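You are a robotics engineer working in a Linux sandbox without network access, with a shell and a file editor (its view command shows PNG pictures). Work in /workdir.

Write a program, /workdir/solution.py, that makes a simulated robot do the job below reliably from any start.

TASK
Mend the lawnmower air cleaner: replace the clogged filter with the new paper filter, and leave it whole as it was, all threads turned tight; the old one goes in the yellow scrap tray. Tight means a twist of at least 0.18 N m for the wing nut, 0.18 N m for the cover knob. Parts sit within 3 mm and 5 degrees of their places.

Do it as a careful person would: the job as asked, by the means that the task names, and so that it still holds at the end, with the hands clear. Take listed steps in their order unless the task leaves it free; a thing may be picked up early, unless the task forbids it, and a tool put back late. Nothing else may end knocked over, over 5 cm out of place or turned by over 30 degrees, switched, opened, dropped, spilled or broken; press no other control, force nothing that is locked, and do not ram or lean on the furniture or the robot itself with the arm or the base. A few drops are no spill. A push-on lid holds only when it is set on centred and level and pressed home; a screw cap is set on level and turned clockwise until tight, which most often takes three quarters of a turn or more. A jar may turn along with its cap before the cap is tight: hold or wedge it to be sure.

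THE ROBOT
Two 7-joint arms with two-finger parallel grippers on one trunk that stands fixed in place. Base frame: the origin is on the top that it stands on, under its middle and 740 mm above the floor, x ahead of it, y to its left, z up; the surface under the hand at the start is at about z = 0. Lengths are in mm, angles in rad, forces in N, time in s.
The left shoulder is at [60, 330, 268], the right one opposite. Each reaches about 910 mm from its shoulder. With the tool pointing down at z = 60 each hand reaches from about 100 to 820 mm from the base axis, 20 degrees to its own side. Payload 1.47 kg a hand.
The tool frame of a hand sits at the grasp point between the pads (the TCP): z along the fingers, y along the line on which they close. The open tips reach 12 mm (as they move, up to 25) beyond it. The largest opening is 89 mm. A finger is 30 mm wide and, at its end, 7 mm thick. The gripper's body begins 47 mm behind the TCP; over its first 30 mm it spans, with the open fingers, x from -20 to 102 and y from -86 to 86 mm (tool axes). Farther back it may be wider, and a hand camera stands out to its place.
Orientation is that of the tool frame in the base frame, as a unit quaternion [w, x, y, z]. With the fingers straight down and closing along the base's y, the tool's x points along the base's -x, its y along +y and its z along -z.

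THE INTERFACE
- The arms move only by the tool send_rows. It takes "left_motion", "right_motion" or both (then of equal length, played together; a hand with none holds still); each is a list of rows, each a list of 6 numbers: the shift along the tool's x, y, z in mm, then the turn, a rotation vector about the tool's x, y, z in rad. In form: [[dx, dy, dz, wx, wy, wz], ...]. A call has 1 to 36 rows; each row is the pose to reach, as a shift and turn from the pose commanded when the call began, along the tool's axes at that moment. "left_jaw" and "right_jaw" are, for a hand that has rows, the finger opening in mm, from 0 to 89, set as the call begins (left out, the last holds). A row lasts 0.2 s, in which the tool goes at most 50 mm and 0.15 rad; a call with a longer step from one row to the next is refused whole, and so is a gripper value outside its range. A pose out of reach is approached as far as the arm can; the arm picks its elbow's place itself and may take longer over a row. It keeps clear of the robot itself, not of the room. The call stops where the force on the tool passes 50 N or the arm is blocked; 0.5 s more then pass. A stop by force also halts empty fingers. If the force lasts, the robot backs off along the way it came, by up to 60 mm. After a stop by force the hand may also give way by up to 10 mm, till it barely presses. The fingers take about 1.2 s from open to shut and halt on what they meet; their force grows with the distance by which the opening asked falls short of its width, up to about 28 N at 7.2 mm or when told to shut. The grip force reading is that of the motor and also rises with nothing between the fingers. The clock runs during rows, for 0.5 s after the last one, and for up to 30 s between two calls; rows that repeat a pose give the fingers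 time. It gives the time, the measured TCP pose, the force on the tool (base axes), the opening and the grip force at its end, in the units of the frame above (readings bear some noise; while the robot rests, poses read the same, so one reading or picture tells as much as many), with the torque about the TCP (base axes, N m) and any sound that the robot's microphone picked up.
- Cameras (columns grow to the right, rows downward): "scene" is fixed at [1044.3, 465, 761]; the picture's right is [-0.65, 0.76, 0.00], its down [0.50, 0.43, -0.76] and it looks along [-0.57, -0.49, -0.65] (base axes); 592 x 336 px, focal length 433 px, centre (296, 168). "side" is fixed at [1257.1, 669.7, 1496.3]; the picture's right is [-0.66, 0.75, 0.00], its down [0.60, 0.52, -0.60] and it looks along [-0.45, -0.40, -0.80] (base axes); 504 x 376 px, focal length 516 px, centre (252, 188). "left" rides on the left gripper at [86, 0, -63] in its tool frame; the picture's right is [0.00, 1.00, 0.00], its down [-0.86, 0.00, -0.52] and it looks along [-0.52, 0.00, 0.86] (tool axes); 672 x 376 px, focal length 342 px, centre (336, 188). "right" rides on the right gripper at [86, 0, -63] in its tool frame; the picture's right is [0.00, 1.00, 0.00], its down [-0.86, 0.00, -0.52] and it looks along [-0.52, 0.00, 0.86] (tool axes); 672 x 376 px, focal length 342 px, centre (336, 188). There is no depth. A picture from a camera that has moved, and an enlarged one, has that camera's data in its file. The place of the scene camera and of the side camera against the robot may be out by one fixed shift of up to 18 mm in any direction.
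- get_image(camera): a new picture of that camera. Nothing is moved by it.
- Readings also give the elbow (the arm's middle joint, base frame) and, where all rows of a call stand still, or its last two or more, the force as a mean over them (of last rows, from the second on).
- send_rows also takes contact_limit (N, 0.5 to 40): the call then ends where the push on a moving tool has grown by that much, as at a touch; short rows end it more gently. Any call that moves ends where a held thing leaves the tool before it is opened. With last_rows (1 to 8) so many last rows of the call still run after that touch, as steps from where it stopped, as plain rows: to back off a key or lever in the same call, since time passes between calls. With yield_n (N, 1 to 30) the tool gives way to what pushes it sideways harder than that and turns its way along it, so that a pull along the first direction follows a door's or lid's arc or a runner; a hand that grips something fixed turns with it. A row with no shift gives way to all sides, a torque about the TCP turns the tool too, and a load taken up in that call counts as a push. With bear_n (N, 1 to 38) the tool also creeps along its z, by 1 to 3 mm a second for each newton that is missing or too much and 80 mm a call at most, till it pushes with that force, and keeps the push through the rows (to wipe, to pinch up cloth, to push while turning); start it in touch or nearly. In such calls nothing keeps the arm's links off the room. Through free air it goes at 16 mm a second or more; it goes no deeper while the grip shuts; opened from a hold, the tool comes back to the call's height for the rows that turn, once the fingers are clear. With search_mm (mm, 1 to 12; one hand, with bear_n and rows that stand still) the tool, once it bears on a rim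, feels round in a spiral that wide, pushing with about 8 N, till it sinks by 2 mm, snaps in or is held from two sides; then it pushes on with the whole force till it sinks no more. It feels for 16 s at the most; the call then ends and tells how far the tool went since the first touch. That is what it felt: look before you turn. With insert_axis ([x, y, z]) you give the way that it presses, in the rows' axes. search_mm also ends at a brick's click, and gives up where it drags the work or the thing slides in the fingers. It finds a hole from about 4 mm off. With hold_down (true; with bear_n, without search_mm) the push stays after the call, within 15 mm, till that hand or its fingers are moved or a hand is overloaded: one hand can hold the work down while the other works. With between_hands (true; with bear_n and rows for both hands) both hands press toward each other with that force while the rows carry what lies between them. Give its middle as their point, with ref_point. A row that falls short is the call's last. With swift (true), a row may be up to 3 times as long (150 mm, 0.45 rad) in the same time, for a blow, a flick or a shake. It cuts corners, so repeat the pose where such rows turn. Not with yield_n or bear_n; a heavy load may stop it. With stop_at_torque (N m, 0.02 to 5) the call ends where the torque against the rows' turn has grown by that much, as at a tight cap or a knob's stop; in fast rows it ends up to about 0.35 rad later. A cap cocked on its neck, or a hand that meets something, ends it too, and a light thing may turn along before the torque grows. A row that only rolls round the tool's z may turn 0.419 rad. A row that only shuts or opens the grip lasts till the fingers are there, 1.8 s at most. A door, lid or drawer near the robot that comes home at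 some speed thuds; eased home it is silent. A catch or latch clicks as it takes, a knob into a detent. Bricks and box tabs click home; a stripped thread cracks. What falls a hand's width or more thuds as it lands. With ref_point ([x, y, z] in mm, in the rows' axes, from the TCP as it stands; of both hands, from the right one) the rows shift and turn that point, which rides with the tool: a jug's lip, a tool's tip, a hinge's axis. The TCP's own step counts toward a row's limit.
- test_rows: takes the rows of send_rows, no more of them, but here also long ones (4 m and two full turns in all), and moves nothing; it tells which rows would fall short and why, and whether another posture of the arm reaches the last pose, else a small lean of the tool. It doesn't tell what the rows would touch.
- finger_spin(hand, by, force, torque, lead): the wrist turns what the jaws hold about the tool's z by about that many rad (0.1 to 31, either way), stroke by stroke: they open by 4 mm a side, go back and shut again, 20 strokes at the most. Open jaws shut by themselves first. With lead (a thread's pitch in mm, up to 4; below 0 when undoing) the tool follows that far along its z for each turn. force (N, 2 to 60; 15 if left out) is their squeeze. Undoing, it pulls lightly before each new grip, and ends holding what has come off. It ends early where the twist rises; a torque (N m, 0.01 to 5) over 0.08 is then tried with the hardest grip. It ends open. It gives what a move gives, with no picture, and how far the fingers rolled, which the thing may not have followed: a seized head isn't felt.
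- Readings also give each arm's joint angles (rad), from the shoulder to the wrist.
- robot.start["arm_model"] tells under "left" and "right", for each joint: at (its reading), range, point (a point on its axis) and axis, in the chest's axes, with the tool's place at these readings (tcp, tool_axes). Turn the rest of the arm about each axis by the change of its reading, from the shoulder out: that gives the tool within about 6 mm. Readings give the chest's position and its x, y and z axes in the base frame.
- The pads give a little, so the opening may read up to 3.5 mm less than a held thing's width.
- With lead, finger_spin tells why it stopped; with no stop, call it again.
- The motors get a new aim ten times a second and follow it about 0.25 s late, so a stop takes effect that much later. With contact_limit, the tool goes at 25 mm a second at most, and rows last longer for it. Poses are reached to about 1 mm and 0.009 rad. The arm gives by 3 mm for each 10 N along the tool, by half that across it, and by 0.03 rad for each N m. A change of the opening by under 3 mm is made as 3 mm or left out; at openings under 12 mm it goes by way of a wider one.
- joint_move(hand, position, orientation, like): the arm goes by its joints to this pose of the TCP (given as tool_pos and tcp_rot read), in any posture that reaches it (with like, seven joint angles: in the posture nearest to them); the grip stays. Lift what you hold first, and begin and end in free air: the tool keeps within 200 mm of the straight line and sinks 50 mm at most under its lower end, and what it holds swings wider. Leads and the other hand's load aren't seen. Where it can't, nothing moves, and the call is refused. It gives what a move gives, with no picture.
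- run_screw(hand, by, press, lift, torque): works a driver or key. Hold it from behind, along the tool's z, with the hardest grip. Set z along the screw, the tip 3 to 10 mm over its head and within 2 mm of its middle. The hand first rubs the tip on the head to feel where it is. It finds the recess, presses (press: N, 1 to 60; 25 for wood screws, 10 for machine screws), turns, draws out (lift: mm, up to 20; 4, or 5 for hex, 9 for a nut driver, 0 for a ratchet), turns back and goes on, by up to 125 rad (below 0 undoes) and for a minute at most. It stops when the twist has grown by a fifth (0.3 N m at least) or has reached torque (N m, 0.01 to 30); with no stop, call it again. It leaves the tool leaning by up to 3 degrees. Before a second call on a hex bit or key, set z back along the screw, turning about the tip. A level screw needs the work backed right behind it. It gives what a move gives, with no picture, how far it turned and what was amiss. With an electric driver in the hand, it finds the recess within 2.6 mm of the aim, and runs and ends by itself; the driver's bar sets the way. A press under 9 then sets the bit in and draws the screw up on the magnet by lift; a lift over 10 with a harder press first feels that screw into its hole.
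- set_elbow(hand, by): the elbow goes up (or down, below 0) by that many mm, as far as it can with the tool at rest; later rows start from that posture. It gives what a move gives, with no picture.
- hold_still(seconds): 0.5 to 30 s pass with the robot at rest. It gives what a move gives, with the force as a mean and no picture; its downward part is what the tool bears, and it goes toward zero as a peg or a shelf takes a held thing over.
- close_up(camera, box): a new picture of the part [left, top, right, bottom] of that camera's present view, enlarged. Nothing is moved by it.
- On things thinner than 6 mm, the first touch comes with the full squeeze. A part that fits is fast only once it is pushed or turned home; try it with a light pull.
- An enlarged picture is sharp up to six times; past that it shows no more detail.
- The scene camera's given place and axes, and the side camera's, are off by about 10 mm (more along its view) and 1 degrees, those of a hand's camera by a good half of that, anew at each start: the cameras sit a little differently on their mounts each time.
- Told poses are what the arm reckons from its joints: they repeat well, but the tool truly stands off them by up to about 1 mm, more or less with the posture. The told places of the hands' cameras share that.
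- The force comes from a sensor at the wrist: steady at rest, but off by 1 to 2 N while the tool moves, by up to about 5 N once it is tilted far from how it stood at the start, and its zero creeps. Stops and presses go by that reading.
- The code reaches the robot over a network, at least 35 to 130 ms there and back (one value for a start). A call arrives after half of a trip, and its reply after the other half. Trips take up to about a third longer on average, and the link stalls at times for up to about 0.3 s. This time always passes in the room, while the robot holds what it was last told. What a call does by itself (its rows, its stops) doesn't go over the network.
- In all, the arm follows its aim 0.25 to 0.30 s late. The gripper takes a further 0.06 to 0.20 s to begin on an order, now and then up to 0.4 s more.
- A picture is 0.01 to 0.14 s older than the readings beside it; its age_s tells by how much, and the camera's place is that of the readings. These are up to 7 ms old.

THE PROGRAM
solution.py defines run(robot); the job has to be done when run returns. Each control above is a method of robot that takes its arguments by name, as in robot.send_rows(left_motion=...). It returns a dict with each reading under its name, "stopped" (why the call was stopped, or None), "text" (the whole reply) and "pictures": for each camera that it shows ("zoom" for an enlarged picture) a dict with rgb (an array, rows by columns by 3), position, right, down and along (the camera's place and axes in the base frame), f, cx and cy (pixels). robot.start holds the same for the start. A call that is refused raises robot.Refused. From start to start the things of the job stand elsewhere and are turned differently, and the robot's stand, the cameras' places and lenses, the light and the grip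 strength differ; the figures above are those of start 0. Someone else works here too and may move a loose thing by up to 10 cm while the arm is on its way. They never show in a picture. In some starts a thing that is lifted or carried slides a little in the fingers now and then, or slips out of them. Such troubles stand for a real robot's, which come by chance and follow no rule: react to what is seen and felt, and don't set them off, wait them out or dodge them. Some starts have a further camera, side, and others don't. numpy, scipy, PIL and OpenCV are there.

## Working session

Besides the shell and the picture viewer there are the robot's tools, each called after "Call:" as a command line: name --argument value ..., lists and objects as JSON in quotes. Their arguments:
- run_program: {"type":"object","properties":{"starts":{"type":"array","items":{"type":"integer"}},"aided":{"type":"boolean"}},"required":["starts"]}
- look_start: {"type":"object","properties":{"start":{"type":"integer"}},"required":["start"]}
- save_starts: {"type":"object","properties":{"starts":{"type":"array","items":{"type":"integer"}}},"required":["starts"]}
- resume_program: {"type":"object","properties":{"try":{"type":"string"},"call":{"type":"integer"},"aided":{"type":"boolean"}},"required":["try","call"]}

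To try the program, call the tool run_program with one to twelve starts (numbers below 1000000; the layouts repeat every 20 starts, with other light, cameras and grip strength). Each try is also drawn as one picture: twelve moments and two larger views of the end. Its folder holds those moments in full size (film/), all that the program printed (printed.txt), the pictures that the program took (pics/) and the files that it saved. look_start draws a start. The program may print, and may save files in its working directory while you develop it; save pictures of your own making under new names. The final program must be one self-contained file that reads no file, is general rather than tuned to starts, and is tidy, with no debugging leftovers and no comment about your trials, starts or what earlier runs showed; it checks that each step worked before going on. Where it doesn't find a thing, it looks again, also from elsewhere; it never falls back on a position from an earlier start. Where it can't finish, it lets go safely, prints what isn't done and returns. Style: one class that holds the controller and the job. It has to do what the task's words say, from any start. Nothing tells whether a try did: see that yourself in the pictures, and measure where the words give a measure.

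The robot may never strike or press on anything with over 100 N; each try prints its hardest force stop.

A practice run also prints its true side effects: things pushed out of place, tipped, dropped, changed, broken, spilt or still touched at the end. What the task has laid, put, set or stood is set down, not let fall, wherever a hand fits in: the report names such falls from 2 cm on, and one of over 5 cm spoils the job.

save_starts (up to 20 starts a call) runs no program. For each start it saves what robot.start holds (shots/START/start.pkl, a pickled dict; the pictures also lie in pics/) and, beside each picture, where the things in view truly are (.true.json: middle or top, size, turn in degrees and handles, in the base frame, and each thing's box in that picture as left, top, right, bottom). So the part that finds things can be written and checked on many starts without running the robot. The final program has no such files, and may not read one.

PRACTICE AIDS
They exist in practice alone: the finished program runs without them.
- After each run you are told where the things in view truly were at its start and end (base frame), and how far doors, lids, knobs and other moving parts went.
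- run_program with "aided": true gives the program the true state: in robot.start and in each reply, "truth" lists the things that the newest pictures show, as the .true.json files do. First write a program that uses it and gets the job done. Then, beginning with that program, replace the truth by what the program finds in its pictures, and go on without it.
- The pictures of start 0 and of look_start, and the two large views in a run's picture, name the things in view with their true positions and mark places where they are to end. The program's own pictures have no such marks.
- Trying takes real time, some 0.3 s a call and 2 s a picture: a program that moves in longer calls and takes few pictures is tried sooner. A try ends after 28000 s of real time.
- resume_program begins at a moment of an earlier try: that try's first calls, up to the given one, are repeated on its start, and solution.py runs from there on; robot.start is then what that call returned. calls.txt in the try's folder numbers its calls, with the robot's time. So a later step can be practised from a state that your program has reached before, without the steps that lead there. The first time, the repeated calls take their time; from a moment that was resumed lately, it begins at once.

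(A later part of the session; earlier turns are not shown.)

```bash
cd /workdir && sed -n 900,1392p job2.py
```

```text
            if pose is not None:
                self.places[name] = pose
                del self.unsure[name]
                return
            del self.places[name]
            checked.append(rough[:2])
            bar += 0.08
            sightings += [(score - np.linalg.norm((pose - rough)[:2]) / 1500, pose) for score, pose in self.sightings(views, name, checked)]
            sightings = [other for other in sightings if np.linalg.norm((other[1] - rough)[:2]) > 25]
        raise RuntimeError(f"the {name} is nowhere to be seen")

    def look_at_stud(self, z, roll, aside):
        """Take a picture from height z beside the stud, on whichever side has more room."""
        hand, p = self.hand, at(self.places["carburettor"], z)
        R = self.axes(hand, p, roll)
        P = p - 12 * R[:, 0] + np.outer((aside, -aside), R[:, 1])
        self.hop(P[np.argmin(self.strain(hand, P, np.array([R, R]), 89) + abs(self.radius(hand, P) - 420) / 100)], R)
        return self.look()

    def view_carburettor(self, roll=0.0):
        """Look at the carburettor from close by, past whatever is held, and note where its stud is."""
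        hand = self.hand
        height, aside = (self.grip[0][2], PARTS[self.held]["radius"] + 35) if self.held else (35, 0)
        for trial in range(5):
            self.use(hand)
            view = self.look_at_stud(STUD_TOP + 25 + height, 1.0 - np.sign(roll) if trial % 2 else roll, aside)
            last, pose = self.places["carburettor"], self.detect(view, "carburettor")
            if pose is None:
                if trial % 2:
                    self.find("carburettor")
                continue
            moved = np.linalg.norm((pose - last)[:2])
            self.places["carburettor"] = pose if moved > 1.2 + 7 * self.stack_in_doubt() else np.append(0.7 * last[:2] + 0.3 * pose[:2], pose[2:])
            if moved < 15:
                return view
        raise RuntimeError("the carburettor could not be located")

    def survey(self):
        """Find the things, choose the hand that works on the stud, and calibrate the hands' cameras."""
        views = [self.view(self.robot.start["pictures"][hand], hand) for hand in HANDS]
        for self.hand in HANDS:  # turning on the spot first draws the elbow in, away from any wall beside it
            p = self.aim[self.hand][0]
            self.travel([p], self.axes(self.hand, p, 0.0), 89)
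        for x, y, roll in ((270, 250, 1.9), (420, 200, 0.8), (250, 200, -0.8)):
            for self.hand, side in zip(HANDS, (1, -1)):
                p = np.array([x, side * y, 430.0])
                self.travel([p], self.axes(self.hand, p, -side * roll), 89)
            views += [self.view(self.order("get_image", camera=hand)["pictures"][hand], hand) for hand in HANDS]
            if self.place_all(views):
                break
        for name in ("carburettor", "tray", "new filter"):
            if name not in self.places:
                raise RuntimeError(f"the {name} is nowhere to be seen")

        def awkwardness(hand):
            stud, part, tray = (self.tilt_for(hand, p) for p in (at(self.places["carburettor"], 290), at(self.places["new filter"], 100),
                                                                 self.tray_spot(hand) + 160 * UP))
            crowded = self.radius(OTHER[hand], self.places["carburettor"]) < 265
            return (1000 * (stud != 0) + 700 * crowded + 300 * (part != 0) + (300 if tray is None else 200 * tray)
                    + 0.3 * abs(self.radius(hand, self.places["carburettor"]) - 420))

        self.main = min(HANDS, key=awkwardness)
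        self.hand = other = OTHER[self.main]
        self.use(self.main)
        close = self.calibrate()
        self.tell_ends(close)
        self.refine([self.masked(view, "carburettor") for view in views if view["hand"] == other],
                    "carburettor", self.places["carburettor"], 0.001, calibrate=True)
        self.place_all(views, ("leaflet", "tray", "new filter"))
        self.first_views = [self.masked(view) for view in views + close]
        self.wood = sum(self.from_above(view, view["maps"]["wood"], 0, BENCH) for view in self.first_views)

    def place_all(self, views, names=("leaflet", "carburettor", "tray", "new filter")):
        """Place things roughly from several wide views; returns whether all were seen."""
        for name in names:
            masked = [self.masked(view, name) for view in views]
            seeds = [seed for spot in self.blobs(masked, name)[:6] for seed in self.seeds(name, spot)[0]]
            seeds += [self.places[name]] if name in self.places else []
            matches = self.match(masked, name, seeds, 20 if name == "leaflet" else 8)
            self.note(name, [(m[0], sum(o[0] > m[0] - 0.1 for o in matches), m[1]) for m in matches[:1]])
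            if matches and matches[0][0] > (0.25 if name in PARTS else 0.55):
                self.places[name] = matches[0][1]
                if name == "leaflet":
                    self.place_wall([self.masked(view) for view in views])
        return all(name in self.places for name in names)

    def place_wall(self, views):
        """The wall is behind the leaflet, on the straight line at which the bench ends."""
        pose, lines = self.places["leaflet"], []
        along, behind = np.meshgrid(np.arange(-800, 800, 10.0), np.arange(110, 210, 2.0))
        clear = [cv2.erode(view["seen"], np.ones((19, 19))) for view in views]
        for R in map(turn, pose[2] + np.arange(-0.26, 0.26, 0.01)):
            grid, darkening = pose[:2] + np.stack([along, behind], axis=-1) @ R[:2, :2].T, 0
            for view, seen in zip(views, clear):
                light = np.log(self.from_above(view, view["rgb"], 0, grid)[..., 1] + 4)
                valid = cv2.erode(self.from_above(view, seen, 0, grid), np.ones((9, 3)))[2:-2]
                darkening = darkening + (np.clip(light[:-4] - light[4:] - 0.15, 0, 0.5) * valid).sum(axis=1)
            lines.append((darkening.max(), R[:2, 1], pose[:2] @ R[:2, 1] + behind[2 + darkening.argmax(), 0]))
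        self.wall = max(lines, key=lambda line: line[0])[1:]
        self.note("wall", self.wall)

    def calibrate(self):
        """View the carburettor from four sides and solve for its stud and the camera's mount together."""
        for _ in range(3):
            views = [self.look_at_stud(*place) for place in ((240, 1.8, 0), (235, 0.6, 45), (295, -0.6, 70), (235, -1.8, 30))]
            masked = [self.masked(view, "carburettor") for view in views]
            _, pose = self.refine(masked, "carburettor", self.places["carburettor"], calibrate=True)
            checks = [self.refine([view], "carburettor", pose) for view in masked]
            self.note("calibration", [(0, *check) for check in checks])
            if all(edges > 0.15 and np.linalg.norm((own - pose)[:2]) < 1.5 for edges, own in checks):
                self.places["carburettor"] = pose
                return views
            self.mount[self.hand] = np.zeros(6)
            self.place_all(views[-1:], ["carburettor"])
        raise RuntimeError("the camera could not be calibrated")

    def tell_ends(self, views):
        """Point the carburettor's heading at the end of its plate that bears the bright barrel."""
        pose = self.places["carburettor"]
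        barrel = (block(np.arange(46, 70, 2), np.arange(-10, 11, 2), [0]) @ turn(pose[2]).T)[None, :, :2]
        ahead, behind = (sum(np.maximum(0, self.from_above(view, view["maps"]["grey"], 55, pose[:2] + end * barrel)).sum()
                             for view in views) for end in (1, -1))
        pose[2] += PI * (behind > ahead)

    # ---- Handling

    def pinches(self, name, pose, wanted):
        """Yields (cost, position, orientation, width, whether it is the grip wanted, foot, axes) for a part at this pose.

        The hand may lean about the line on which its jaws close, and take the part with the middle or an edge of its pads.
        """
        foot, axes = self.frame(name, pose)
        for k, (lines, height, width) in enumerate(GRIPS[name]):
            for y, lean in itertools.product(lines @ axes.T, {wanted, -0.75, -0.55, -0.3, 0, 0.3, 0.6, 0.95, 1.15}):
                if abs(y[2]) > 0.5:
                    continue
                y = y * (1, 1, name != "nut")
                R = turn(np.arctan2(-y[0], y[1])) @ cv2.Rodrigues(np.arcsin(y[2]) * np.eye(3)[0])[0] @ turn(0, PI + lean)
                (x_up, y_up, z_up), (across, _, along) = R[2].round(6), axes[:, 2] @ R
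                neck = name == "cover" and k == 0
                if z_up > -0.4 or neck and along > 0.01:
                    continue
                pinch = foot + axes[:, 2] * (64 - 12 * along + 15 * abs(across) if neck else height)
                tilt = np.arctan2(across, -along)
                left_over = np.arccos(min(1, np.hypot(across, along)) * np.cos(tilt - np.clip(tilt, -0.62, 1.05)))
                for edge in [0] if neck else (0, 10, -10):
                    true = k == 0 and not pose[3] and lean == wanted and not edge
                    room = pinch[2] - pose[4] - (CLEAR if true else 1.2) - 15 * abs(x_up) - edge * x_up - abs(y_up) * (width / 2 + 17)
                    depth = min(12 if width < 60 else 20, room / -z_up)
                    if depth > 1.6:
                        cost = 4 * (not true) + 0.5 * k + 3 * abs(y_up) + 0.15 * abs(edge) + 0.3 * max(0, 8 - depth)
                        cost += 5 * left_over + 4 * (left_over > TOPPLE)
                        yield cost, pinch - R @ (edge, 0, FINGER - depth), R, width, true, foot, axes

    def grasps(self, hand, name, pose, wanted):
        """(cost, position, orientation, opening, whether it is the grip wanted, foot, axes) for this hand, best first."""
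        cost, P, R, widths, *rest = map(np.array, zip(*self.pinches(name, pose, wanted)))
        cost += max(0, self.regrips - 2) * np.random.default_rng(self.regrips).uniform(0.5, 1.5, len(cost)) * ~rest[0]
        if name in self.released:
            cost -= 0.3 * (np.einsum("nij,ij->n", R, self.released[name]) > 2.98)
        options = []
        for width in np.unique(widths):
            these = np.flatnonzero(widths == width)
            for opening in {min(89, width + 20), width + 9}:
                total = cost[these] + 0.25 * (width + 20 - opening) + self.strain(hand, P[these], R[these], opening, name)
                options += [(value, P[i], R[i], opening, *(column[i] for column in rest)) for value, i in zip(total, these)]
        return sorted(options, key=lambda option: option[0])

    def first_in_reach(self, options, back):
        """The first of these (cost, position, orientation, ...) that the arm can get to from `back` mm short of it, or None."""
        self.mind_wrist()
        for _ in range(20):
            if not options or options[0][0] > 70:
                break
            p, R = options[0][1:3]
            if self.reaches(p, R, back):
                return options[0]
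            self.missed.append((p, R))
            options = [option for option in options if np.linalg.norm(option[1] - p) > 60 or (option[2] * R).sum() < 2.92]
        self.go_home()
        return None

    def shut(self, name, foot, axes, true=True):
        width, part = self.jaws(0), PARTS[name]
        if abs(width - part["width"]) > 3 if true else width < 8:
            self.doubt(name)
            raise RuntimeError(f"the grip missed the {name}")
        p, R = self.tool(self.hand)
        foot, axes = R.T @ (foot - p), R.T @ axes
        foot[1] = -axes[1, 2] * part["height"] / 2
        self.held, self.grip, self.width, self.true_grip = name, (foot, axes), width, true

    def pick(self, name, wanted, just_examined):
        """Pick up a part that is not screwed on, looking once more just before the hand goes in."""
        hand, on_stud = self.hand, name in self.stack
        for _ in range(6):
            pose = self.on_stud(name) if on_stud else self.places[name]
            if pose is None:
                return self.doubt(name)
            option = self.first_in_reach(self.grasps(hand, name, pose, wanted), 45)
            if option is None:
                self.doubt(name)
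                raise RuntimeError(f"no way of reaching the {name} was found")
            _, p, R, opening, true, foot, axes = option
            self.hop(p - 45 * R[:, 2], R, opening)
            self.released[name] = R
            now = pose if on_stud or just_examined and not true else self.locate(name)
            if now is None and not just_examined:
                return self.doubt(name)
            if now is None or name == self.astray:
                now, true = pose, False
            turned = 0 if self.round(name, now) else abs(wrap(2 * (now - pose)[2])) / 2
            if np.linalg.norm((now - pose)[[0, 1, 4]]) < 4.5 and turned < 0.12:
                break
        else:
            true = False
        p, foot = p + at(now - pose, 0), foot + at(now - pose, 0)
        self.travel([p - 45 * R[:, 2]])
        self.missed.append((p, R))
        if self.slide(p, 6, 3) and np.linalg.norm(self.aim[hand][0] - p) > (2 if true else 12):
            if not on_stud:
                self.doubt(name)
            raise RuntimeError(f"the fingers touched something on the way to the {name}")
        self.shut(name, foot, axes, true)
        self.lift(on_stud)

    def lift(self, off_stud):
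        """Draw the gripped part out: gently until it is known to be free, then straight off the stud or back the way the hand came."""
        name, (p, R) = self.held, self.aim[self.hand]
        out = UP if off_stud else -R[:, 2]
        if all(self.slide(p + 10 * out, 8) for _ in range(1 if off_stud else 2)):
            self.held = None
            self.doubt(name)
            raise RuntimeError(f"the {name} is stuck")
        self.stack = [part for part in self.stack if part != name]
        self.places.pop(name, None)
        self.missed, self.searches, self.astray = [], 0, None
        if off_stud:
            self.travel([at(p, max(p[2] + 10, STUD_TOP + 16 + np.linalg.norm(self.grip[0])))], step=13)
        elif out[2] < 0.99:
            self.travel([p + 45 * out], step=13)

    def set_down(self, spots):
        """Set the held part down on the best of these (cost, place) pairs, as near upright as the grip allows."""
        name, part, (foot, axes) = self.held, PARTS[self.held], self.grip
        hull = foot + CORNERS[name] @ axes.T
        outline = np.vstack([hull, block((-15, 15), [0], [26 - 13 * (self.width / 89) ** 3])])
        tilt, upright, found = np.arctan2(axes[0, 2], -axes[2, 2]), axes[2, 2] < -0.81, []
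        for lean in [tilt] if upright else {np.clip(tilt, -0.62, 1.3), -0.55, -0.4, 0, 0.6, 0.8, 0.95, 1.05, 1.2}:
            for R in (turn(heading, PI + lean) for heading in np.arange(24) * PI / 12):
                reach = at(R @ (foot + axes[:, 2] * part["height"] / 2), (outline @ R[2]).min())
                left_over = np.arccos(min(1, R[2] @ axes[:, 2]))
                found += [(spot - reach, R, extra + 8 * left_over + 4 * (left_over > TOPPLE), spot) for extra, spot in spots]
        P, R, extra, places = map(np.array, zip(*found))
        opening = min(89, max(part["opening"], self.width + 14))
        cost = self.strain(self.hand, P, R, opening, name) + extra
        options = [(cost[i], P[i], R[i], places[i]) for i in np.argsort(cost)]
        option = self.first_in_reach(options, 20) if options[0][2][2, 2] > -0.99 else options[0]
        if option is None:
            raise RuntimeError(f"no way of setting the {name} down was found")
        _, p, R, spot = option
        self.hop(p + 24 * UP, R)
        early = 24 if name in self.unsure else 12  # it may have slid down in the fingers
        if not self.slide(p - 14 * UP, 3, 1.5) or self.aim[self.hand][0][2] > p[2] + early:
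            self.wood[np.linalg.norm(BENCH - spot[:2], axis=2) < 30] = -1
            raise RuntimeError(f"the {name} found no footing")
        self.jaws(opening)
        self.held, self.released[name] = None, R
        x, y, _ = R @ axes[:, 0 if upright else 2]
        self.places[name] = np.array([*spot[:2], np.arctan2(y, x), PI / 2 * (R[2] @ axes[:, 2] < 0.7), spot[2]])
        self.travel([self.aim[self.hand][0] + 3 * UP - 75 * R[:, 2]], step=25)
        if not upright or name in self.unsure or self.locate(name) is None:
            self.unsure[name] = spot

    def unscrew(self, name):
        """Turn a threaded part off stroke by stroke, trying after each whether it lifts."""
        part, hand = PARTS[name], self.hand
        pose = self.on_stud(name)
        if pose is None:
            return self.doubt(name)
        stud, start, end = self.places["carburettor"], 2.3, -2.3
        if name == "nut":
            start, end = wrap(2 * (self.azimuth(hand, stud) - pose[2] - PI / 2 - 0.8)) / 2 + 0.8, -PI / 2
        z = part["seat"] + CLEAR + FINGER
        self.travel([at(stud, STUD_TOP + 40)], self.axes(hand, at(stud, z), start), part["opening"])
        unloaded = self.state[hand + "_wrist_force"][2]
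        if self.slide(at(stud, z), 6):
            raise RuntimeError(f"the fingers touched something on the way to the {name}")
        for stroke in range(30):
            self.shut(name, at(stud, z - CLEAR - FINGER), self.aim[hand][1] @ DOWN @ turn(PI / 2))
            if name == self.astray and not stroke and not self.slide(at(stud, z + 9), 5):
                return self.lift(True)
            z += part["pitch"] * (start - end) / (2 * PI)
            poses = self.twist(z, end, 0.38 if stroke else 0.2)
            stop = self.play(poses + [(poses[-1][0] + 2 * UP, poses[-1][1])] * 3)
            if stop:
                raise RuntimeError(stop)
            if self.state[hand + "_mean force"][2] - unloaded > -1.8 and not self.slide(at(stud, z + 9), 5):
                return self.lift(True)
            start, self.held = -end, None
            self.play([(at(stud, z), self.aim[hand][1])] * 3 + self.twist(z, start), part["opening"])
        raise RuntimeError(f"the {name} does not come off its thread")

    def put_on_stud(self, roll):
        """Lower the held part over the stud, feeling for the hole if it stops early."""
        name, part, hand = self.held, PARTS[self.held], self.hand
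        self.view_carburettor(roll)
        if abs(self.state[hand + "_gripper_width"] - part["width"]) > 3:
            raise RuntimeError(f"the {name} has shifted in the fingers")
        R = self.axes(hand, at(self.places["carburettor"], 0), roll)
        seated = at(self.places["carburettor"], part["seat"] + part["rest"]) - R @ self.grip[0]
        above = at(seated, STUD_TOP + 9 + self.grip[0][2])
        self.travel([at(above, self.aim[hand][0][2]), above], R)
        for _ in range(3):
            self.slide(seated - 7 * UP, 4)
            if self.aim[hand][0][2] < seated[2] + 2.5:
                break
            self.play([self.aim[hand]] * 2, bear_n=6, search_mm=5)
            self.aim[hand] = self.tool(hand)
            if self.aim[hand][0][2] < seated[2] + 6.5:
                break
        self.note("rests", self.aim[hand][0] - seated)
        if not -4 < self.aim[hand][0][2] - seated[2] < 6.5:
            raise RuntimeError(f"the {name} did not go down onto its seat")
        self.stack.append(name)

    def screw(self):
        """Start the held part on its thread, run it down stroke by stroke and tighten it."""
        part, hand = PARTS[self.held], self.hand
        winged = self.held == "nut"
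        end, home = PI / 2 if winged else 2.2, part["seat"] + CLEAR + FINGER
        self.play(self.twist(self.aim[hand][0][2], end, 0.3), bear_n=4)
        if not self.slide(self.aim[hand][0] + 9 * UP, 5, 2):
            raise RuntimeError(f"the {self.stack.pop()} did not catch its thread")
        z = home + 5.5 * part["pitch"]
        for _ in range(30):
            roll = self.roll(hand, *self.aim[hand])
            start = roll - PI * np.floor((roll + 2.4) / PI) if winged else -end
            self.play([self.aim[hand]] * 3 + self.twist(z, start), part["opening"])
            unloaded, torques = self.state[hand + "_ft_torque"][2], [0, 0]
            if abs(self.jaws(0) - part["width"]) > 3:
                raise RuntimeError(f"the grip missed the {self.held}")
            z = max(z - part["pitch"] * (end - start) / (2 * PI), home)
            if not self.play(self.twist(z, end, 0.3), stop_at_torque=0.13):
                continue
            if z > home + 1.5 * part["pitch"]:
                raise RuntimeError(f"the {self.held} binds before it is down")
            while self.roll(hand, *self.aim[hand]) < 2.6:
                if self.play(self.twist(z, self.roll(hand, *self.aim[hand]) + 0.05)):
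                    break
                torques.append(self.state[hand + "_ft_torque"][2] - unloaded)
                if np.mean(torques[-3:]) > TIGHT:  # single readings chatter
                    return self.note("tight", np.round(torques[-3:], 2))
        raise RuntimeError(f"the {self.held} does not get tight")

    def recover(self):
        """After a mishap: set down what is still held, or else let go and back away."""
        name, hand = self.held, self.hand
        if name and name not in self.stack:
            self.doubt(name)
            self.width = self.jaws(0)
            if self.width > 8:
                if np.linalg.norm(self.aim[hand][0][:2] - self.places["carburettor"][:2]) < 30:
                    self.lift(True)
                return self.set_down(self.free_spots(name, {hand, self.main}))
            self.places.pop(name, None)
            self.order("hold_still", seconds=4)
        self.held = None
        width = self.state[hand + "_gripper_width"]
        if self.squeezing and width > 8:
            self.jaws(max(46, min(89, width + 16)))
        p, R = self.aim[hand]
        if p[2] < 215:
            self.play([(p - back * R[:, 2], R) for back in range(10, 70, 10)], contact_limit=10)
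        if self.squeezing:
            self.jaws(46)

    # ---- The job

    def fetch(self, name, hand, tilt=0.0):
        """Get a part upright into this hand with this tilt, by way of the bench and the other hand if need be."""
        for self.regrips in range(10):
            doubtful = sorted(self.unsure)
            for part in doubtful:
                self.examine(part)
            if name in self.stack:
                self.use(self.main)
            else:
                self.use(min(HANDS, key=lambda h: self.grasps(h, name, self.places[name], tilt)[0][0] + 6 * (h != hand) + (h != self.hand)))
            if name in self.stack and "pitch" in PARTS[name]:
                self.unscrew(name)
            else:
                self.pick(name, tilt if self.hand == hand else 0.0, name in doubtful)
            if self.held:
                if self.hand == hand and self.true_grip:
                    return
                self.set_down(self.free_spots(name, {hand, self.hand}))
        raise RuntimeError(f"the {name} could not be taken properly")

    def remove(self, name):
        self.fetch(name, self.main)
        self.set_down(self.free_spots(name, [self.main]))

    def tray_spot(self, hand):
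        """The tray's middle, or a little beside it if that is too near the hand's own shoulder."""
        tray = self.places["tray"]
        shifts = block(np.arange(-32, 33, 4), (-8, -4, 0, 4, 8), [4]) @ turn(tray[2]).T
        spots = at(tray, 0) + shifts
        return spots[np.argmin(np.linalg.norm(shifts, axis=1) + 5 * np.maximum(0, 208 - self.radius(hand, spots)))]

    def scrap(self, name):
        tilts = {hand: self.tilt_for(hand, self.tray_spot(hand) + 160 * UP) for hand in (self.main, OTHER[self.main])}
        hand = next((hand for hand in tilts if tilts[hand] is not None), None)
        if hand is None:
            raise RuntimeError("the tray is out of reach")
        self.fetch(name, hand, tilts[hand])
        p = self.tray_spot(hand) + 140 * UP
        self.hop(p, self.axes(hand, p, 0.0, turn(self.azimuth(hand, p), -tilts[hand]) @ -UP))
        if self.locate("tray") is None:
            self.find("tray")
        self.set_down([(0, self.tray_spot(hand))])
        if name in self.unsure:
            self.examine(name)
        tray, pose = self.places["tray"], self.places[name]
        if (abs((pose - tray)[:2] @ turn(tray[2])[:2, :2]) > (50, 30)).any():
            raise RuntimeError(f"the {name} is not in the tray")

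    def fit(self, name):
        part = PARTS[name]
        if name in self.unsure and name not in self.places:
            self.examine(name)
        if name in self.stack:
            self.remove(name)
        self.fetch(name, self.main)
        self.put_on_stud(-2.2 if "pitch" in part else 0.0)
        if "pitch" in part:
            self.screw()
        self.jaws(part["opening"])
        self.held = None
        self.travel([at(self.aim[self.hand][0], STUD_TOP + 60)])
        if "pitch" not in part:
            pose = self.on_stud(name)
            if pose is None or pose[4] > part["seat"] + 4:
                raise RuntimeError(f"the {name} is not seen on its seat")

    def finish(self):
        if self.held:
            self.recover()
        p = self.aim[self.hand][0]
        self.travel([at(p, max(p[2], 290))], jaw=89)

    def let_go(self):
        """Lower what is held until it bears on something, and leave it there."""
        p = self.aim[self.hand][0]
        self.slide(at(p, 20), 3)
        self.jaws(PARTS[self.held]["opening"])
        self.held = None
        self.slide(at(p, max(p[2], STUD_TOP + 60)), 10)

    def attempt(self, step, *arguments):
        for trial in range(10):
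            try:
                if trial:
                    self.recover()
                return step(*arguments)
            except (RuntimeError, self.robot.Refused) as error:
                trouble = str(error)
                print(f"Trouble: {trouble}.")
        raise RuntimeError(trouble)

    def run(self):
        steps = [("find the things", self.survey)]
        steps += [(f"take off the {name}", self.remove, name) for name in ("knob", "cover", "nut")]
        steps += [("put the old filter in the tray", self.scrap, "old filter")]
        steps += [(f"fit the {name}", self.fit, name) for name in ("new filter", "nut", "cover", "knob")]
        try:
            while steps:
                self.attempt(*steps[0][1:])
                steps.pop(0)
            print("The new filter is fitted, both threads are tight and the old filter is in the tray.")
        except RuntimeError:
            print("Not done: " + ", ".join(step[0] for step in steps) + ".")
        try:
            self.attempt(self.finish)
        except RuntimeError:
            print("The hand could not be put away.")
            if self.held:
                with contextlib.suppress(RuntimeError, self.robot.Refused):
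                    self.let_go()


def run(robot):
    Job(robot).run()
```

Call:
run_program --starts '[306,300,302,313,311,305,314,301,303,308,309,317]' --aided true

```text
start 306: the program ran to its end; ended at 728 s after 329 calls; force stops 0; side effects: none; picture: runs/058_start306/film.png
truly, at the start (base frame, mm): mower carburettor middle [612.0, 73.0, 84.0], turned 180.0 degrees; paper filter middle [444.0, 65.0, 26.0], turned -142.0 degrees; air filter cover middle [612.0, 73.0, 113.0], turned 180.0 degrees; cover knob middle [612.0, 73.0, 163.0], turned 180.0 degrees; yellow scrap tray top [820.0, -108.0, 4.0], turned 180.0 degrees; leaflet middle [560.0, -316.0, 133.0], turned -172.0 degrees
truly, at the end (base frame, mm): mower carburettor middle [612.0, 73.0, 84.0], turned 180.0 degrees; paper filter middle [612.0, 72.0, 104.0], turned -133.0 degrees; air filter cover middle [612.0, 72.0, 113.0], turned 177.0 degrees; cover knob middle [612.0, 73.0, 164.0], turned 13.0 degrees; clogged filter middle [820.0, -105.0, 30.0], turned -102.0 degrees; yellow scrap tray top [820.0, -108.0, 4.0], turned -180.0 degrees; leaflet middle [560.0, -316.0, 133.0], turned -172.0 degrees; pliers middle [800.0, 202.0, 8.0], turned 178.0 degrees; yellow scrap tray middle [820.0, -108.0, 18.0], turned -180.0 degrees
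   MOVED old filter [371. 160.  26.] -> [375. 164.  26.] 0 call 152 fetch/pick/shut/jaws
The new filter is fitted, both threads are tight and the old filter is in the tray.
main left calls 329 sim 727.8 cpu 29

start 300: the program ran to its end; ended at 699 s after 310 calls; force stops 0; side effects: none; picture: runs/058_start300/film.png
truly, at the start (base frame, mm): mower carburettor middle [591.0, -50.0, 84.0], turned 177.0 degrees; paper filter middle [389.0, 72.0, 26.0], turned -1.0 degrees; air filter cover middle [591.0, -50.0, 113.0], turned 177.0 degrees; cover knob middle [591.0, -50.0, 163.0], turned 177.0 degrees; yellow scrap tray top [820.0, -108.0, 4.0], turned 180.0 degrees; leaflet middle [600.0, -311.0, 133.0], turned -178.0 degrees
truly, at the end (base frame, mm): mower carburettor middle [591.0, -50.0, 84.0], turned 177.0 degrees; paper filter middle [591.0, -50.0, 104.0], turned -18.0 degrees; air filter cover middle [592.0, -50.0, 113.0], turned -179.0 degrees; cover knob middle [591.0, -50.0, 164.0], turned 11.0 degrees; clogged filter middle [821.0, -108.0, 30.0], turned -127.0 degrees; yellow scrap tray top [820.0, -108.0, 4.0], turned 180.0 degrees; leaflet middle [600.0, -311.0, 133.0], turned -178.0 degrees; yellow scrap tray middle [820.0, -108.0, 18.0], turned 180.0 degrees; pliers middle [800.0, 202.0, 8.0], turned 178.0 degrees
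The new filter is fitted, both threads are tight and the old filter is in the tray.
main right calls 310 sim 698.9 cpu 24

start 302: the program ran to its end; ended at 654 s after 271 calls; force stops 0; side effects: none; picture: runs/058_start302/film.png
truly, at the start (base frame, mm): mower carburettor middle [151.0, 113.0, 84.0], turned -151.0 degrees; paper filter middle [235.0, -147.0, 26.0], turned 63.0 degrees; air filter cover middle [151.0, 113.0, 113.0], turned -151.0 degrees; cover knob middle [151.0, 113.0, 163.0], turned -151.0 degrees; yellow scrap tray top [301.0, -21.0, 4.0], turned -38.0 degrees; leaflet middle [537.0, -75.0, 133.0], turned -137.0 degrees; pliers middle [211.0, 355.0, 8.0], turned -137.0 degrees; yellow scrap tray middle [301.0, -21.0, 18.0], turned -38.0 degrees
truly, at the end (base frame, mm): mower carburettor middle [152.0, 113.0, 84.0], turned -151.0 degrees; paper filter middle [151.0, 113.0, 104.0], turned 154.0 degrees; air filter cover middle [152.0, 113.0, 113.0], turned -150.0 degrees; cover knob middle [152.0, 113.0, 164.0], turned 23.0 degrees; clogged filter middle [300.0, -21.0, 30.0], turned 157.0 degrees; yellow scrap tray top [301.0, -21.0, 4.0], turned -38.0 degrees; yellow scrap tray middle [301.0, -21.0, 18.0], turned -38.0 degrees; leaflet middle [537.0, -75.0, 133.0], turned -137.0 degrees; pliers middle [211.0, 355.0, 8.0], turned -137.0 degrees
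The new filter is fitted, both threads are tight and the old filter is in the tray.
main left calls 271 sim 653.8 cpu 24

start 313: the program ran to its end; ended at 678 s after 291 calls; force stops 0; side effects: none; picture: runs/058_start313/film.png
truly, at the start (base frame, mm): mower carburettor middle [188.0, -48.0, 84.0], turned -90.0 degrees; paper filter middle [191.0, -267.0, 26.0], turned 30.0 degrees; air filter cover middle [188.0, -48.0, 113.0], turned -90.0 degrees; cover knob middle [188.0, -48.0, 163.0], turned -90.0 degrees; yellow scrap tray top [208.0, 220.0, 4.0], turned -90.0 degrees; leaflet middle [453.0, 74.0, 133.0], turned -89.0 degrees
truly, at the end (base frame, mm): mower carburettor middle [188.0, -48.0, 84.0], turned -90.0 degrees; paper filter middle [189.0, -47.0, 104.0], turned -53.0 degrees; air filter cover middle [189.0, -47.0, 113.0], turned -94.0 degrees; cover knob middle [188.0, -48.0, 164.0], turned 96.0 degrees; clogged filter middle [219.0, 194.0, 30.0], turned 23.0 degrees; yellow scrap tray top [208.0, 220.0, 4.0], turned -90.0 degrees; leaflet middle [453.0, 74.0, 133.0], turned -89.0 degrees; yellow scrap tray middle [208.0, 220.0, 18.0], turned -90.0 degrees
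The new filter is fitted, both threads are tight and the old filter is in the tray.
main left calls 291 sim 677.6 cpu 27

start 311: the program ran to its end; ended at 630 s after 267 calls; force stops 0; side effects: none; picture: runs/058_start311/film.png
truly, at the start (base frame, mm): mower carburettor middle [153.0, -97.0, 84.0], turned -104.0 degrees; paper filter middle [283.0, -300.0, 26.0], turned 61.0 degrees; air filter cover middle [153.0, -97.0, 113.0], turned -104.0 degrees; cover knob middle [153.0, -97.0, 163.0], turned -104.0 degrees; yellow scrap tray top [258.0, 220.0, 4.0], turned -90.0 degrees; leaflet middle [485.0, 45.0, 133.0], turned -97.0 degrees; yellow scrap tray middle [258.0, 220.0, 18.0], turned -90.0 degrees
truly, at the end (base frame, mm): mower carburettor middle [153.0, -96.0, 84.0], turned -104.0 degrees; paper filter middle [153.0, -96.0, 104.0], turned 17.0 degrees; air filter cover middle [152.0, -96.0, 113.0], turned -103.0 degrees; cover knob middle [153.0, -96.0, 164.0], turned 79.0 degrees; clogged filter middle [259.0, 221.0, 30.0], turned 23.0 degrees; yellow scrap tray top [258.0, 220.0, 4.0], turned -90.0 degrees; leaflet middle [485.0, 45.0, 133.0], turned -97.0 degrees; yellow scrap tray middle [258.0, 220.0, 18.0], turned -90.0 degrees
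The new filter is fitted, both threads are tight and the old filter is in the tray.
main right calls 267 sim 629.6 cpu 23

start 305: the program ran to its end; ended at 51 s after 32 calls; force stops 0; side effects: none; picture: runs/058_start305/film.png
truly, at the start (base frame, mm): mower carburettor middle [605.0, -64.0, 84.0], turned -160.0 degrees; paper filter middle [408.0, 71.0, 26.0], turned 61.0 degrees; air filter cover middle [605.0, -64.0, 113.0], turned -160.0 degrees; cover knob middle [605.0, -64.0, 163.0], turned -160.0 degrees; yellow scrap tray top [820.0, -108.0, 4.0], turned 180.0 degrees; leaflet middle [704.0, -318.0, 133.0], turned 170.0 degrees
truly, at the end (base frame, mm): mower carburettor middle [605.0, -64.0, 84.0], turned -160.0 degrees; paper filter middle [408.0, 71.0, 26.0], turned 61.0 degrees; air filter cover middle [605.0, -64.0, 113.0], turned -160.0 degrees; cover knob middle [605.0, -64.0, 163.0], turned -160.0 degrees; yellow scrap tray top [820.0, -108.0, 4.0], turned 180.0 degrees
  at call 4 survey/travel Trouble: a pose was out of reach.
  at call 7 survey/travel Trouble: stopped in row 10 (right hand): the arm was blocked; the commanded pose is now the measured one.
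  at call 10 survey/travel Trouble: stopped in row 8 (right hand): the arm was blocked; the commanded pose is now the measured one.
  at call 13 survey/travel Trouble: stopped in row 7 (right hand): the arm was blocked; the commanded pose is now the measured one.
  at call 16 survey/travel Trouble: stopped in row 7 (right hand): the arm was blocked; the commanded pose is now the measured one.
  at call 19 survey/travel Trouble: stopped in row 7 (right hand): the arm was blocked; the commanded pose is now the measured one.
  at call 22 survey/travel Trouble: stopped in row 7 (right hand): the arm was blocked; the commanded pose is now the measured one.
  at call 25 survey/travel Trouble: stopped in row 7 (right hand): the arm was blocked (forearm on something outside); the commanded pose is now the measured one.
  at call 28 survey/travel Trouble: stopped in row 7 (right hand): the arm was blocked (forearm on something outside); the commanded pose is now the measured one.
  at call 31 survey/travel Trouble: stopped in row 7 (right hand): the arm was blocked; the commanded pose is now the measured one.
Not done: find the things, take off the knob, take off the cover, take off the nut, put the old filter in the tray, fit the new filter, fit the nut, fit the cover, fit the knob.
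main right calls 32 sim 50.5 cpu 1

start 314: the program ran to its end; ended at 668 s after 278 calls; force stops 0; side effects: none; picture: runs/058_start314/film.png
truly, at the start (base frame, mm): mower carburettor middle [198.0, 15.0, 84.0], turned -101.0 degrees; paper filter middle [169.0, -169.0, 26.0], turned -51.0 degrees; air filter cover middle [198.0, 15.0, 113.0], turned -101.0 degrees; cover knob middle [198.0, 15.0, 163.0], turned -101.0 degrees; yellow scrap tray top [258.0, 220.0, 4.0], turned -90.0 degrees; leaflet middle [504.0, 34.0, 133.0], turned -89.0 degrees; yellow scrap tray middle [258.0, 220.0, 18.0], turned -90.0 degrees
truly, at the end (base frame, mm): mower carburettor middle [197.0, 15.0, 84.0], turned -101.0 degrees; paper filter middle [196.0, 15.0, 104.0], turned -61.0 degrees; air filter cover middle [196.0, 15.0, 113.0], turned -100.0 degrees; cover knob middle [197.0, 15.0, 164.0], turned 97.0 degrees; clogged filter middle [261.0, 220.0, 30.0], turned -48.0 degrees; yellow scrap tray top [258.0, 220.0, 4.0], turned -90.0 degrees; yellow scrap tray middle [258.0, 220.0, 18.0], turned -90.0 degrees; leaflet middle [504.0, 34.0, 133.0], turned -89.0 degrees; pliers middle [-52.0, 200.0, 8.0], turned -92.0 degrees
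The new filter is fitted, both threads are tight and the old filter is in the tray.
main left calls 278 sim 667.7 cpu 25

start 301: the program ran to its end; ended at 638 s after 273 calls; force stops 0; side effects: none; picture: runs/058_start301/film.png
truly, at the start (base frame, mm): mower carburettor middle [357.0, 60.0, 84.0], turned -88.0 degrees; paper filter middle [386.0, -177.0, 26.0], turned -145.0 degrees; air filter cover middle [357.0, 60.0, 113.0], turned -88.0 degrees; cover knob middle [357.0, 60.0, 163.0], turned -88.0 degrees; yellow scrap tray top [458.0, 270.0, 4.0], turned -90.0 degrees; yellow scrap tray middle [458.0, 270.0, 18.0], turned -90.0 degrees; pliers middle [148.0, 250.0, 8.0], turned -92.0 degrees; leaflet middle [698.0, 137.0, 133.0], turned -87.0 degrees
truly, at the end (base frame, mm): mower carburettor middle [357.0, 60.0, 84.0], turned -88.0 degrees; paper filter middle [357.0, 60.0, 104.0], turned -120.0 degrees; air filter cover middle [357.0, 59.0, 113.0], turned -85.0 degrees; cover knob middle [357.0, 60.0, 164.0], turned 106.0 degrees; clogged filter middle [463.0, 270.0, 30.0], turned -59.0 degrees; yellow scrap tray top [458.0, 270.0, 4.0], turned -90.0 degrees; yellow scrap tray middle [458.0, 270.0, 18.0], turned -90.0 degrees; leaflet middle [698.0, 137.0, 133.0], turned -87.0 degrees; pliers middle [148.0, 250.0, 8.0], turned -92.0 degrees
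   MOVED new filter [ 386. -177.   26.] -> [ 372. -119.   26.] 0 call 139 fetch/pick/hop/travel
   MOVED new filter [ 372. -118.   26.] -> [ 371. -114.   26.] 0 call 141 fetch/pick/first_in_reach/reaches
The new filter is fitted, both threads are tight and the old filter is in the tray.
main left calls 273 sim 637.7 cpu 26

start 303: the program ran to its end; ended at 904 s after 415 calls; force stops 0; side effects: none; picture: runs/058_start303/film.png
truly, at the start (base frame, mm): mower carburettor middle [427.0, 38.0, 84.0], turned -110.0 degrees; paper filter middle [487.0, -269.0, 26.0], turned -158.0 degrees; air filter cover middle [427.0, 38.0, 113.0], turned -110.0 degrees; cover knob middle [427.0, 38.0, 163.0], turned -110.0 degrees; yellow scrap tray top [458.0, 270.0, 4.0], turned -90.0 degrees; yellow scrap tray middle [458.0, 270.0, 18.0], turned -90.0 degrees; leaflet middle [686.0, 178.0, 133.0], turned -95.0 degrees
truly, at the end (base frame, mm): mower carburettor middle [427.0, 38.0, 84.0], turned -110.0 degrees; paper filter middle [427.0, 37.0, 104.0], turned -150.0 degrees; air filter cover middle [427.0, 38.0, 113.0], turned -109.0 degrees; cover knob middle [427.0, 38.0, 164.0], turned 82.0 degrees; clogged filter middle [458.0, 269.0, 30.0], turned -141.0 degrees; yellow scrap tray top [458.0, 270.0, 4.0], turned -90.0 degrees; leaflet middle [686.0, 178.0, 133.0], turned -95.0 degrees; yellow scrap tray middle [458.0, 270.0, 18.0], turned -90.0 degrees
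   SLID cover [ 0. -0. 47.] [ -1.   0. 124.] w 18.4 call 63 171.3 fetch/pick/lift/travel
  at call 63 remove/fetch/pick/lift/travel Trouble: the cover slipped out of the fingers.
   SLID new filter [-0.  0. 27.] [-10.  86. 172.] w 0.0 call 174 406.5 view_carburettor/look_at_stud/hop/travel
  at call 174 fit/put_on_stud/view_carburettor/look_at_stud/hop/travel Trouble: the new filter slipped out of the fingers.
   SLID new filter [2. 0. 3.] [22. -0. 36.] w 54.5 call 221 492.8 fetch/pick/lift/travel
   SLID new filter [22.  0. 36.] [20.  1. 36.] w 77.5 call 226 504.4 fit/fetch/set_down/jaws
   SLID new filter [-14.   0.  13.] [-21.  -1.  17.] w 77.5 call 262 575.2 fit/fetch/set_down/jaws
The new filter is fitted, both threads are tight and the old filter is in the tray.
main right calls 415 sim 904.3 cpu 50

start 308: the program ran to its end; ended at 1333 s after 634 calls; force stops 2, the hardest at 71 N; side effects: none; picture: runs/058_start308/film.png
truly, at the start (base frame, mm): mower carburettor middle [337.0, -6.0, 84.0], turned -144.0 degrees; paper filter middle [189.0, -177.0, 26.0], turned -164.0 degrees; air filter cover middle [337.0, -6.0, 113.0], turned -144.0 degrees; cover knob middle [337.0, -6.0, 163.0], turned -144.0 degrees; yellow scrap tray top [515.0, 150.0, 4.0], turned -135.0 degrees; leaflet middle [586.0, -74.0, 133.0], turned -138.0 degrees
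truly, at the end (base frame, mm): mower carburettor middle [337.0, -6.0, 84.0], turned -144.0 degrees; paper filter middle [336.0, -6.0, 104.0], turned 81.0 degrees; air filter cover middle [336.0, -5.0, 113.0], turned -150.0 degrees; cover knob middle [337.0, -6.0, 164.0], turned -165.0 degrees; clogged filter middle [518.0, 147.0, 30.0], turned -130.0 degrees; yellow scrap tray top [515.0, 150.0, 4.0], turned -135.0 degrees; leaflet middle [586.0, -74.0, 133.0], turned -138.0 degrees; yellow scrap tray middle [515.0, 150.0, 18.0], turned -135.0 degrees
   SLID new filter [-4.  0. 27.] [55.  8. 68.] w 36.0 call 146 367.0 fetch/set_down/hop/travel
  at call 146 fit/fetch/set_down/hop/travel Trouble: the new filter slipped out of the fingers.
   SLID new filter [55.  8. 68.] [55. 11. 68.] w 0.0 call 147 367.8 recover/recover/jaws
  at call 317 fit/examine Trouble: the new filter is nowhere to be seen.
  at call 358 fit/fetch/set_down/hop/travel Trouble: stopped in row 15 (right hand): the force on the tool passed its limit at 71 N (the readings are from after the stop) (hand on the other arm); the commanded pose is now the measured one.
   SLID new filter [-1.  1. 30.] [ 3. -0. 30.] w 54.1 call 364 787.5 recover/set_down/hop/travel
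  at call 365 recover/recover/set_down/hop/travel Trouble: stopped in row 9 (left hand): the force on the tool passed its limit at 56 N (the readings are from after the stop) (hand on the other arm); the commanded pose is now the measured one.
   SLID new filter [ 3.  0. 31.] [ 6. -0. 33.] w 54.1 call 368 797.7 recover/set_down/hop/travel
   MOVED new filter [474. 312.  34.] -> [474. 306.  26.] 180 call 386 fetch/pick/shut/jaws
   SLID knob [ 0. -1. 17.] [117. -54. 210.] w 0.0 call 517 1100.5 view_carburettor/look_at_stud/hop/travel
  at call 517 fit/put_on_stud/view_carburettor/look_at_stud/hop/travel Trouble: the knob slipped out of the fingers.
   SLID knob [-1.  0. 16.] [  5. -10.  39.] w 47.6 call 547 1151.5 fit/fetch/set_down/jaws
   SLID knob [10.  0. 17.] [-17.   2.   5.] w 47.6 call 570 1193.6 fit/fetch/set_down/jaws
The new filter is fitted, both threads are tight and the old filter is in the tray.
main left calls 632 sim 1332.8 cpu 140

start 309: the program ran to its end; ended at 646 s after 279 calls; force stops 0; side effects: none; picture: runs/058_start309/film.png
truly, at the start (base frame, mm): mower carburettor middle [248.0, -37.0, 84.0], turned -100.0 degrees; paper filter middle [359.0, -242.0, 26.0], turned 120.0 degrees; air filter cover middle [248.0, -37.0, 113.0], turned -100.0 degrees; cover knob middle [248.0, -37.0, 163.0], turned -100.0 degrees; yellow scrap tray top [358.0, 170.0, 4.0], turned -90.0 degrees; yellow scrap tray middle [358.0, 170.0, 18.0], turned -90.0 degrees; leaflet middle [555.0, -86.0, 133.0], turned -92.0 degrees
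truly, at the end (base frame, mm): mower carburettor middle [248.0, -37.0, 84.0], turned -100.0 degrees; paper filter middle [248.0, -37.0, 104.0], turned 102.0 degrees; air filter cover middle [249.0, -37.0, 113.0], turned -96.0 degrees; cover knob middle [248.0, -37.0, 164.0], turned 96.0 degrees; clogged filter middle [361.0, 171.0, 30.0], turned -47.0 degrees; yellow scrap tray top [358.0, 170.0, 4.0], turned -90.0 degrees; yellow scrap tray middle [358.0, 170.0, 18.0], turned -90.0 degrees; leaflet middle [555.0, -86.0, 133.0], turned -92.0 degrees; pliers middle [48.0, 150.0, 8.0], turned -92.0 degrees
   MOVED knob [ 381. -110.   10.] -> [ 380. -114.   10.] 0 call 227 fetch/pick/hop/travel
   MOVED knob [ 380. -114.   10.] -> [ 371. -141.   10.] 0 call 228 fetch/pick/locate/look
   MOVED knob [ 371. -141.   10.] -> [ 357. -183.   10.] 0 call 229 fetch/pick/first_in_reach/reaches
The new filter is fitted, both threads are tight and the old filter is in the tray.
main left calls 279 sim 646.3 cpu 26

start 317: the program ran to its end; ended at 689 s after 282 calls; force stops 0; side effects: none; picture: runs/058_start317/film.png
truly, at the start (base frame, mm): mower carburettor middle [240.0, -51.0, 84.0], turned -101.0 degrees; paper filter middle [388.0, -162.0, 26.0], turned -119.0 degrees; air filter cover middle [240.0, -51.0, 113.0], turned -101.0 degrees; cover knob middle [240.0, -51.0, 163.0], turned -101.0 degrees; yellow scrap tray top [358.0, 170.0, 4.0], turned -90.0 degrees; yellow scrap tray middle [358.0, 170.0, 18.0], turned -90.0 degrees; leaflet middle [595.0, -64.0, 133.0], turned -93.0 degrees
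truly, at the end (base frame, mm): mower carburettor middle [241.0, -50.0, 84.0], turned -101.0 degrees; paper filter middle [241.0, -50.0, 104.0], turned -139.0 degrees; air filter cover middle [241.0, -50.0, 113.0], turned -98.0 degrees; cover knob middle [241.0, -50.0, 164.0], turned 80.0 degrees; clogged filter middle [363.0, 170.0, 30.0], turned -49.0 degrees; yellow scrap tray top [358.0, 170.0, 4.0], turned -90.0 degrees; yellow scrap tray middle [358.0, 170.0, 18.0], turned -90.0 degrees; leaflet middle [595.0, -64.0, 133.0], turned -93.0 degrees
The new filter is fitted, both threads are tight and the old filter is in the tray.
main left calls 282 sim 688.5 cpu 24
```

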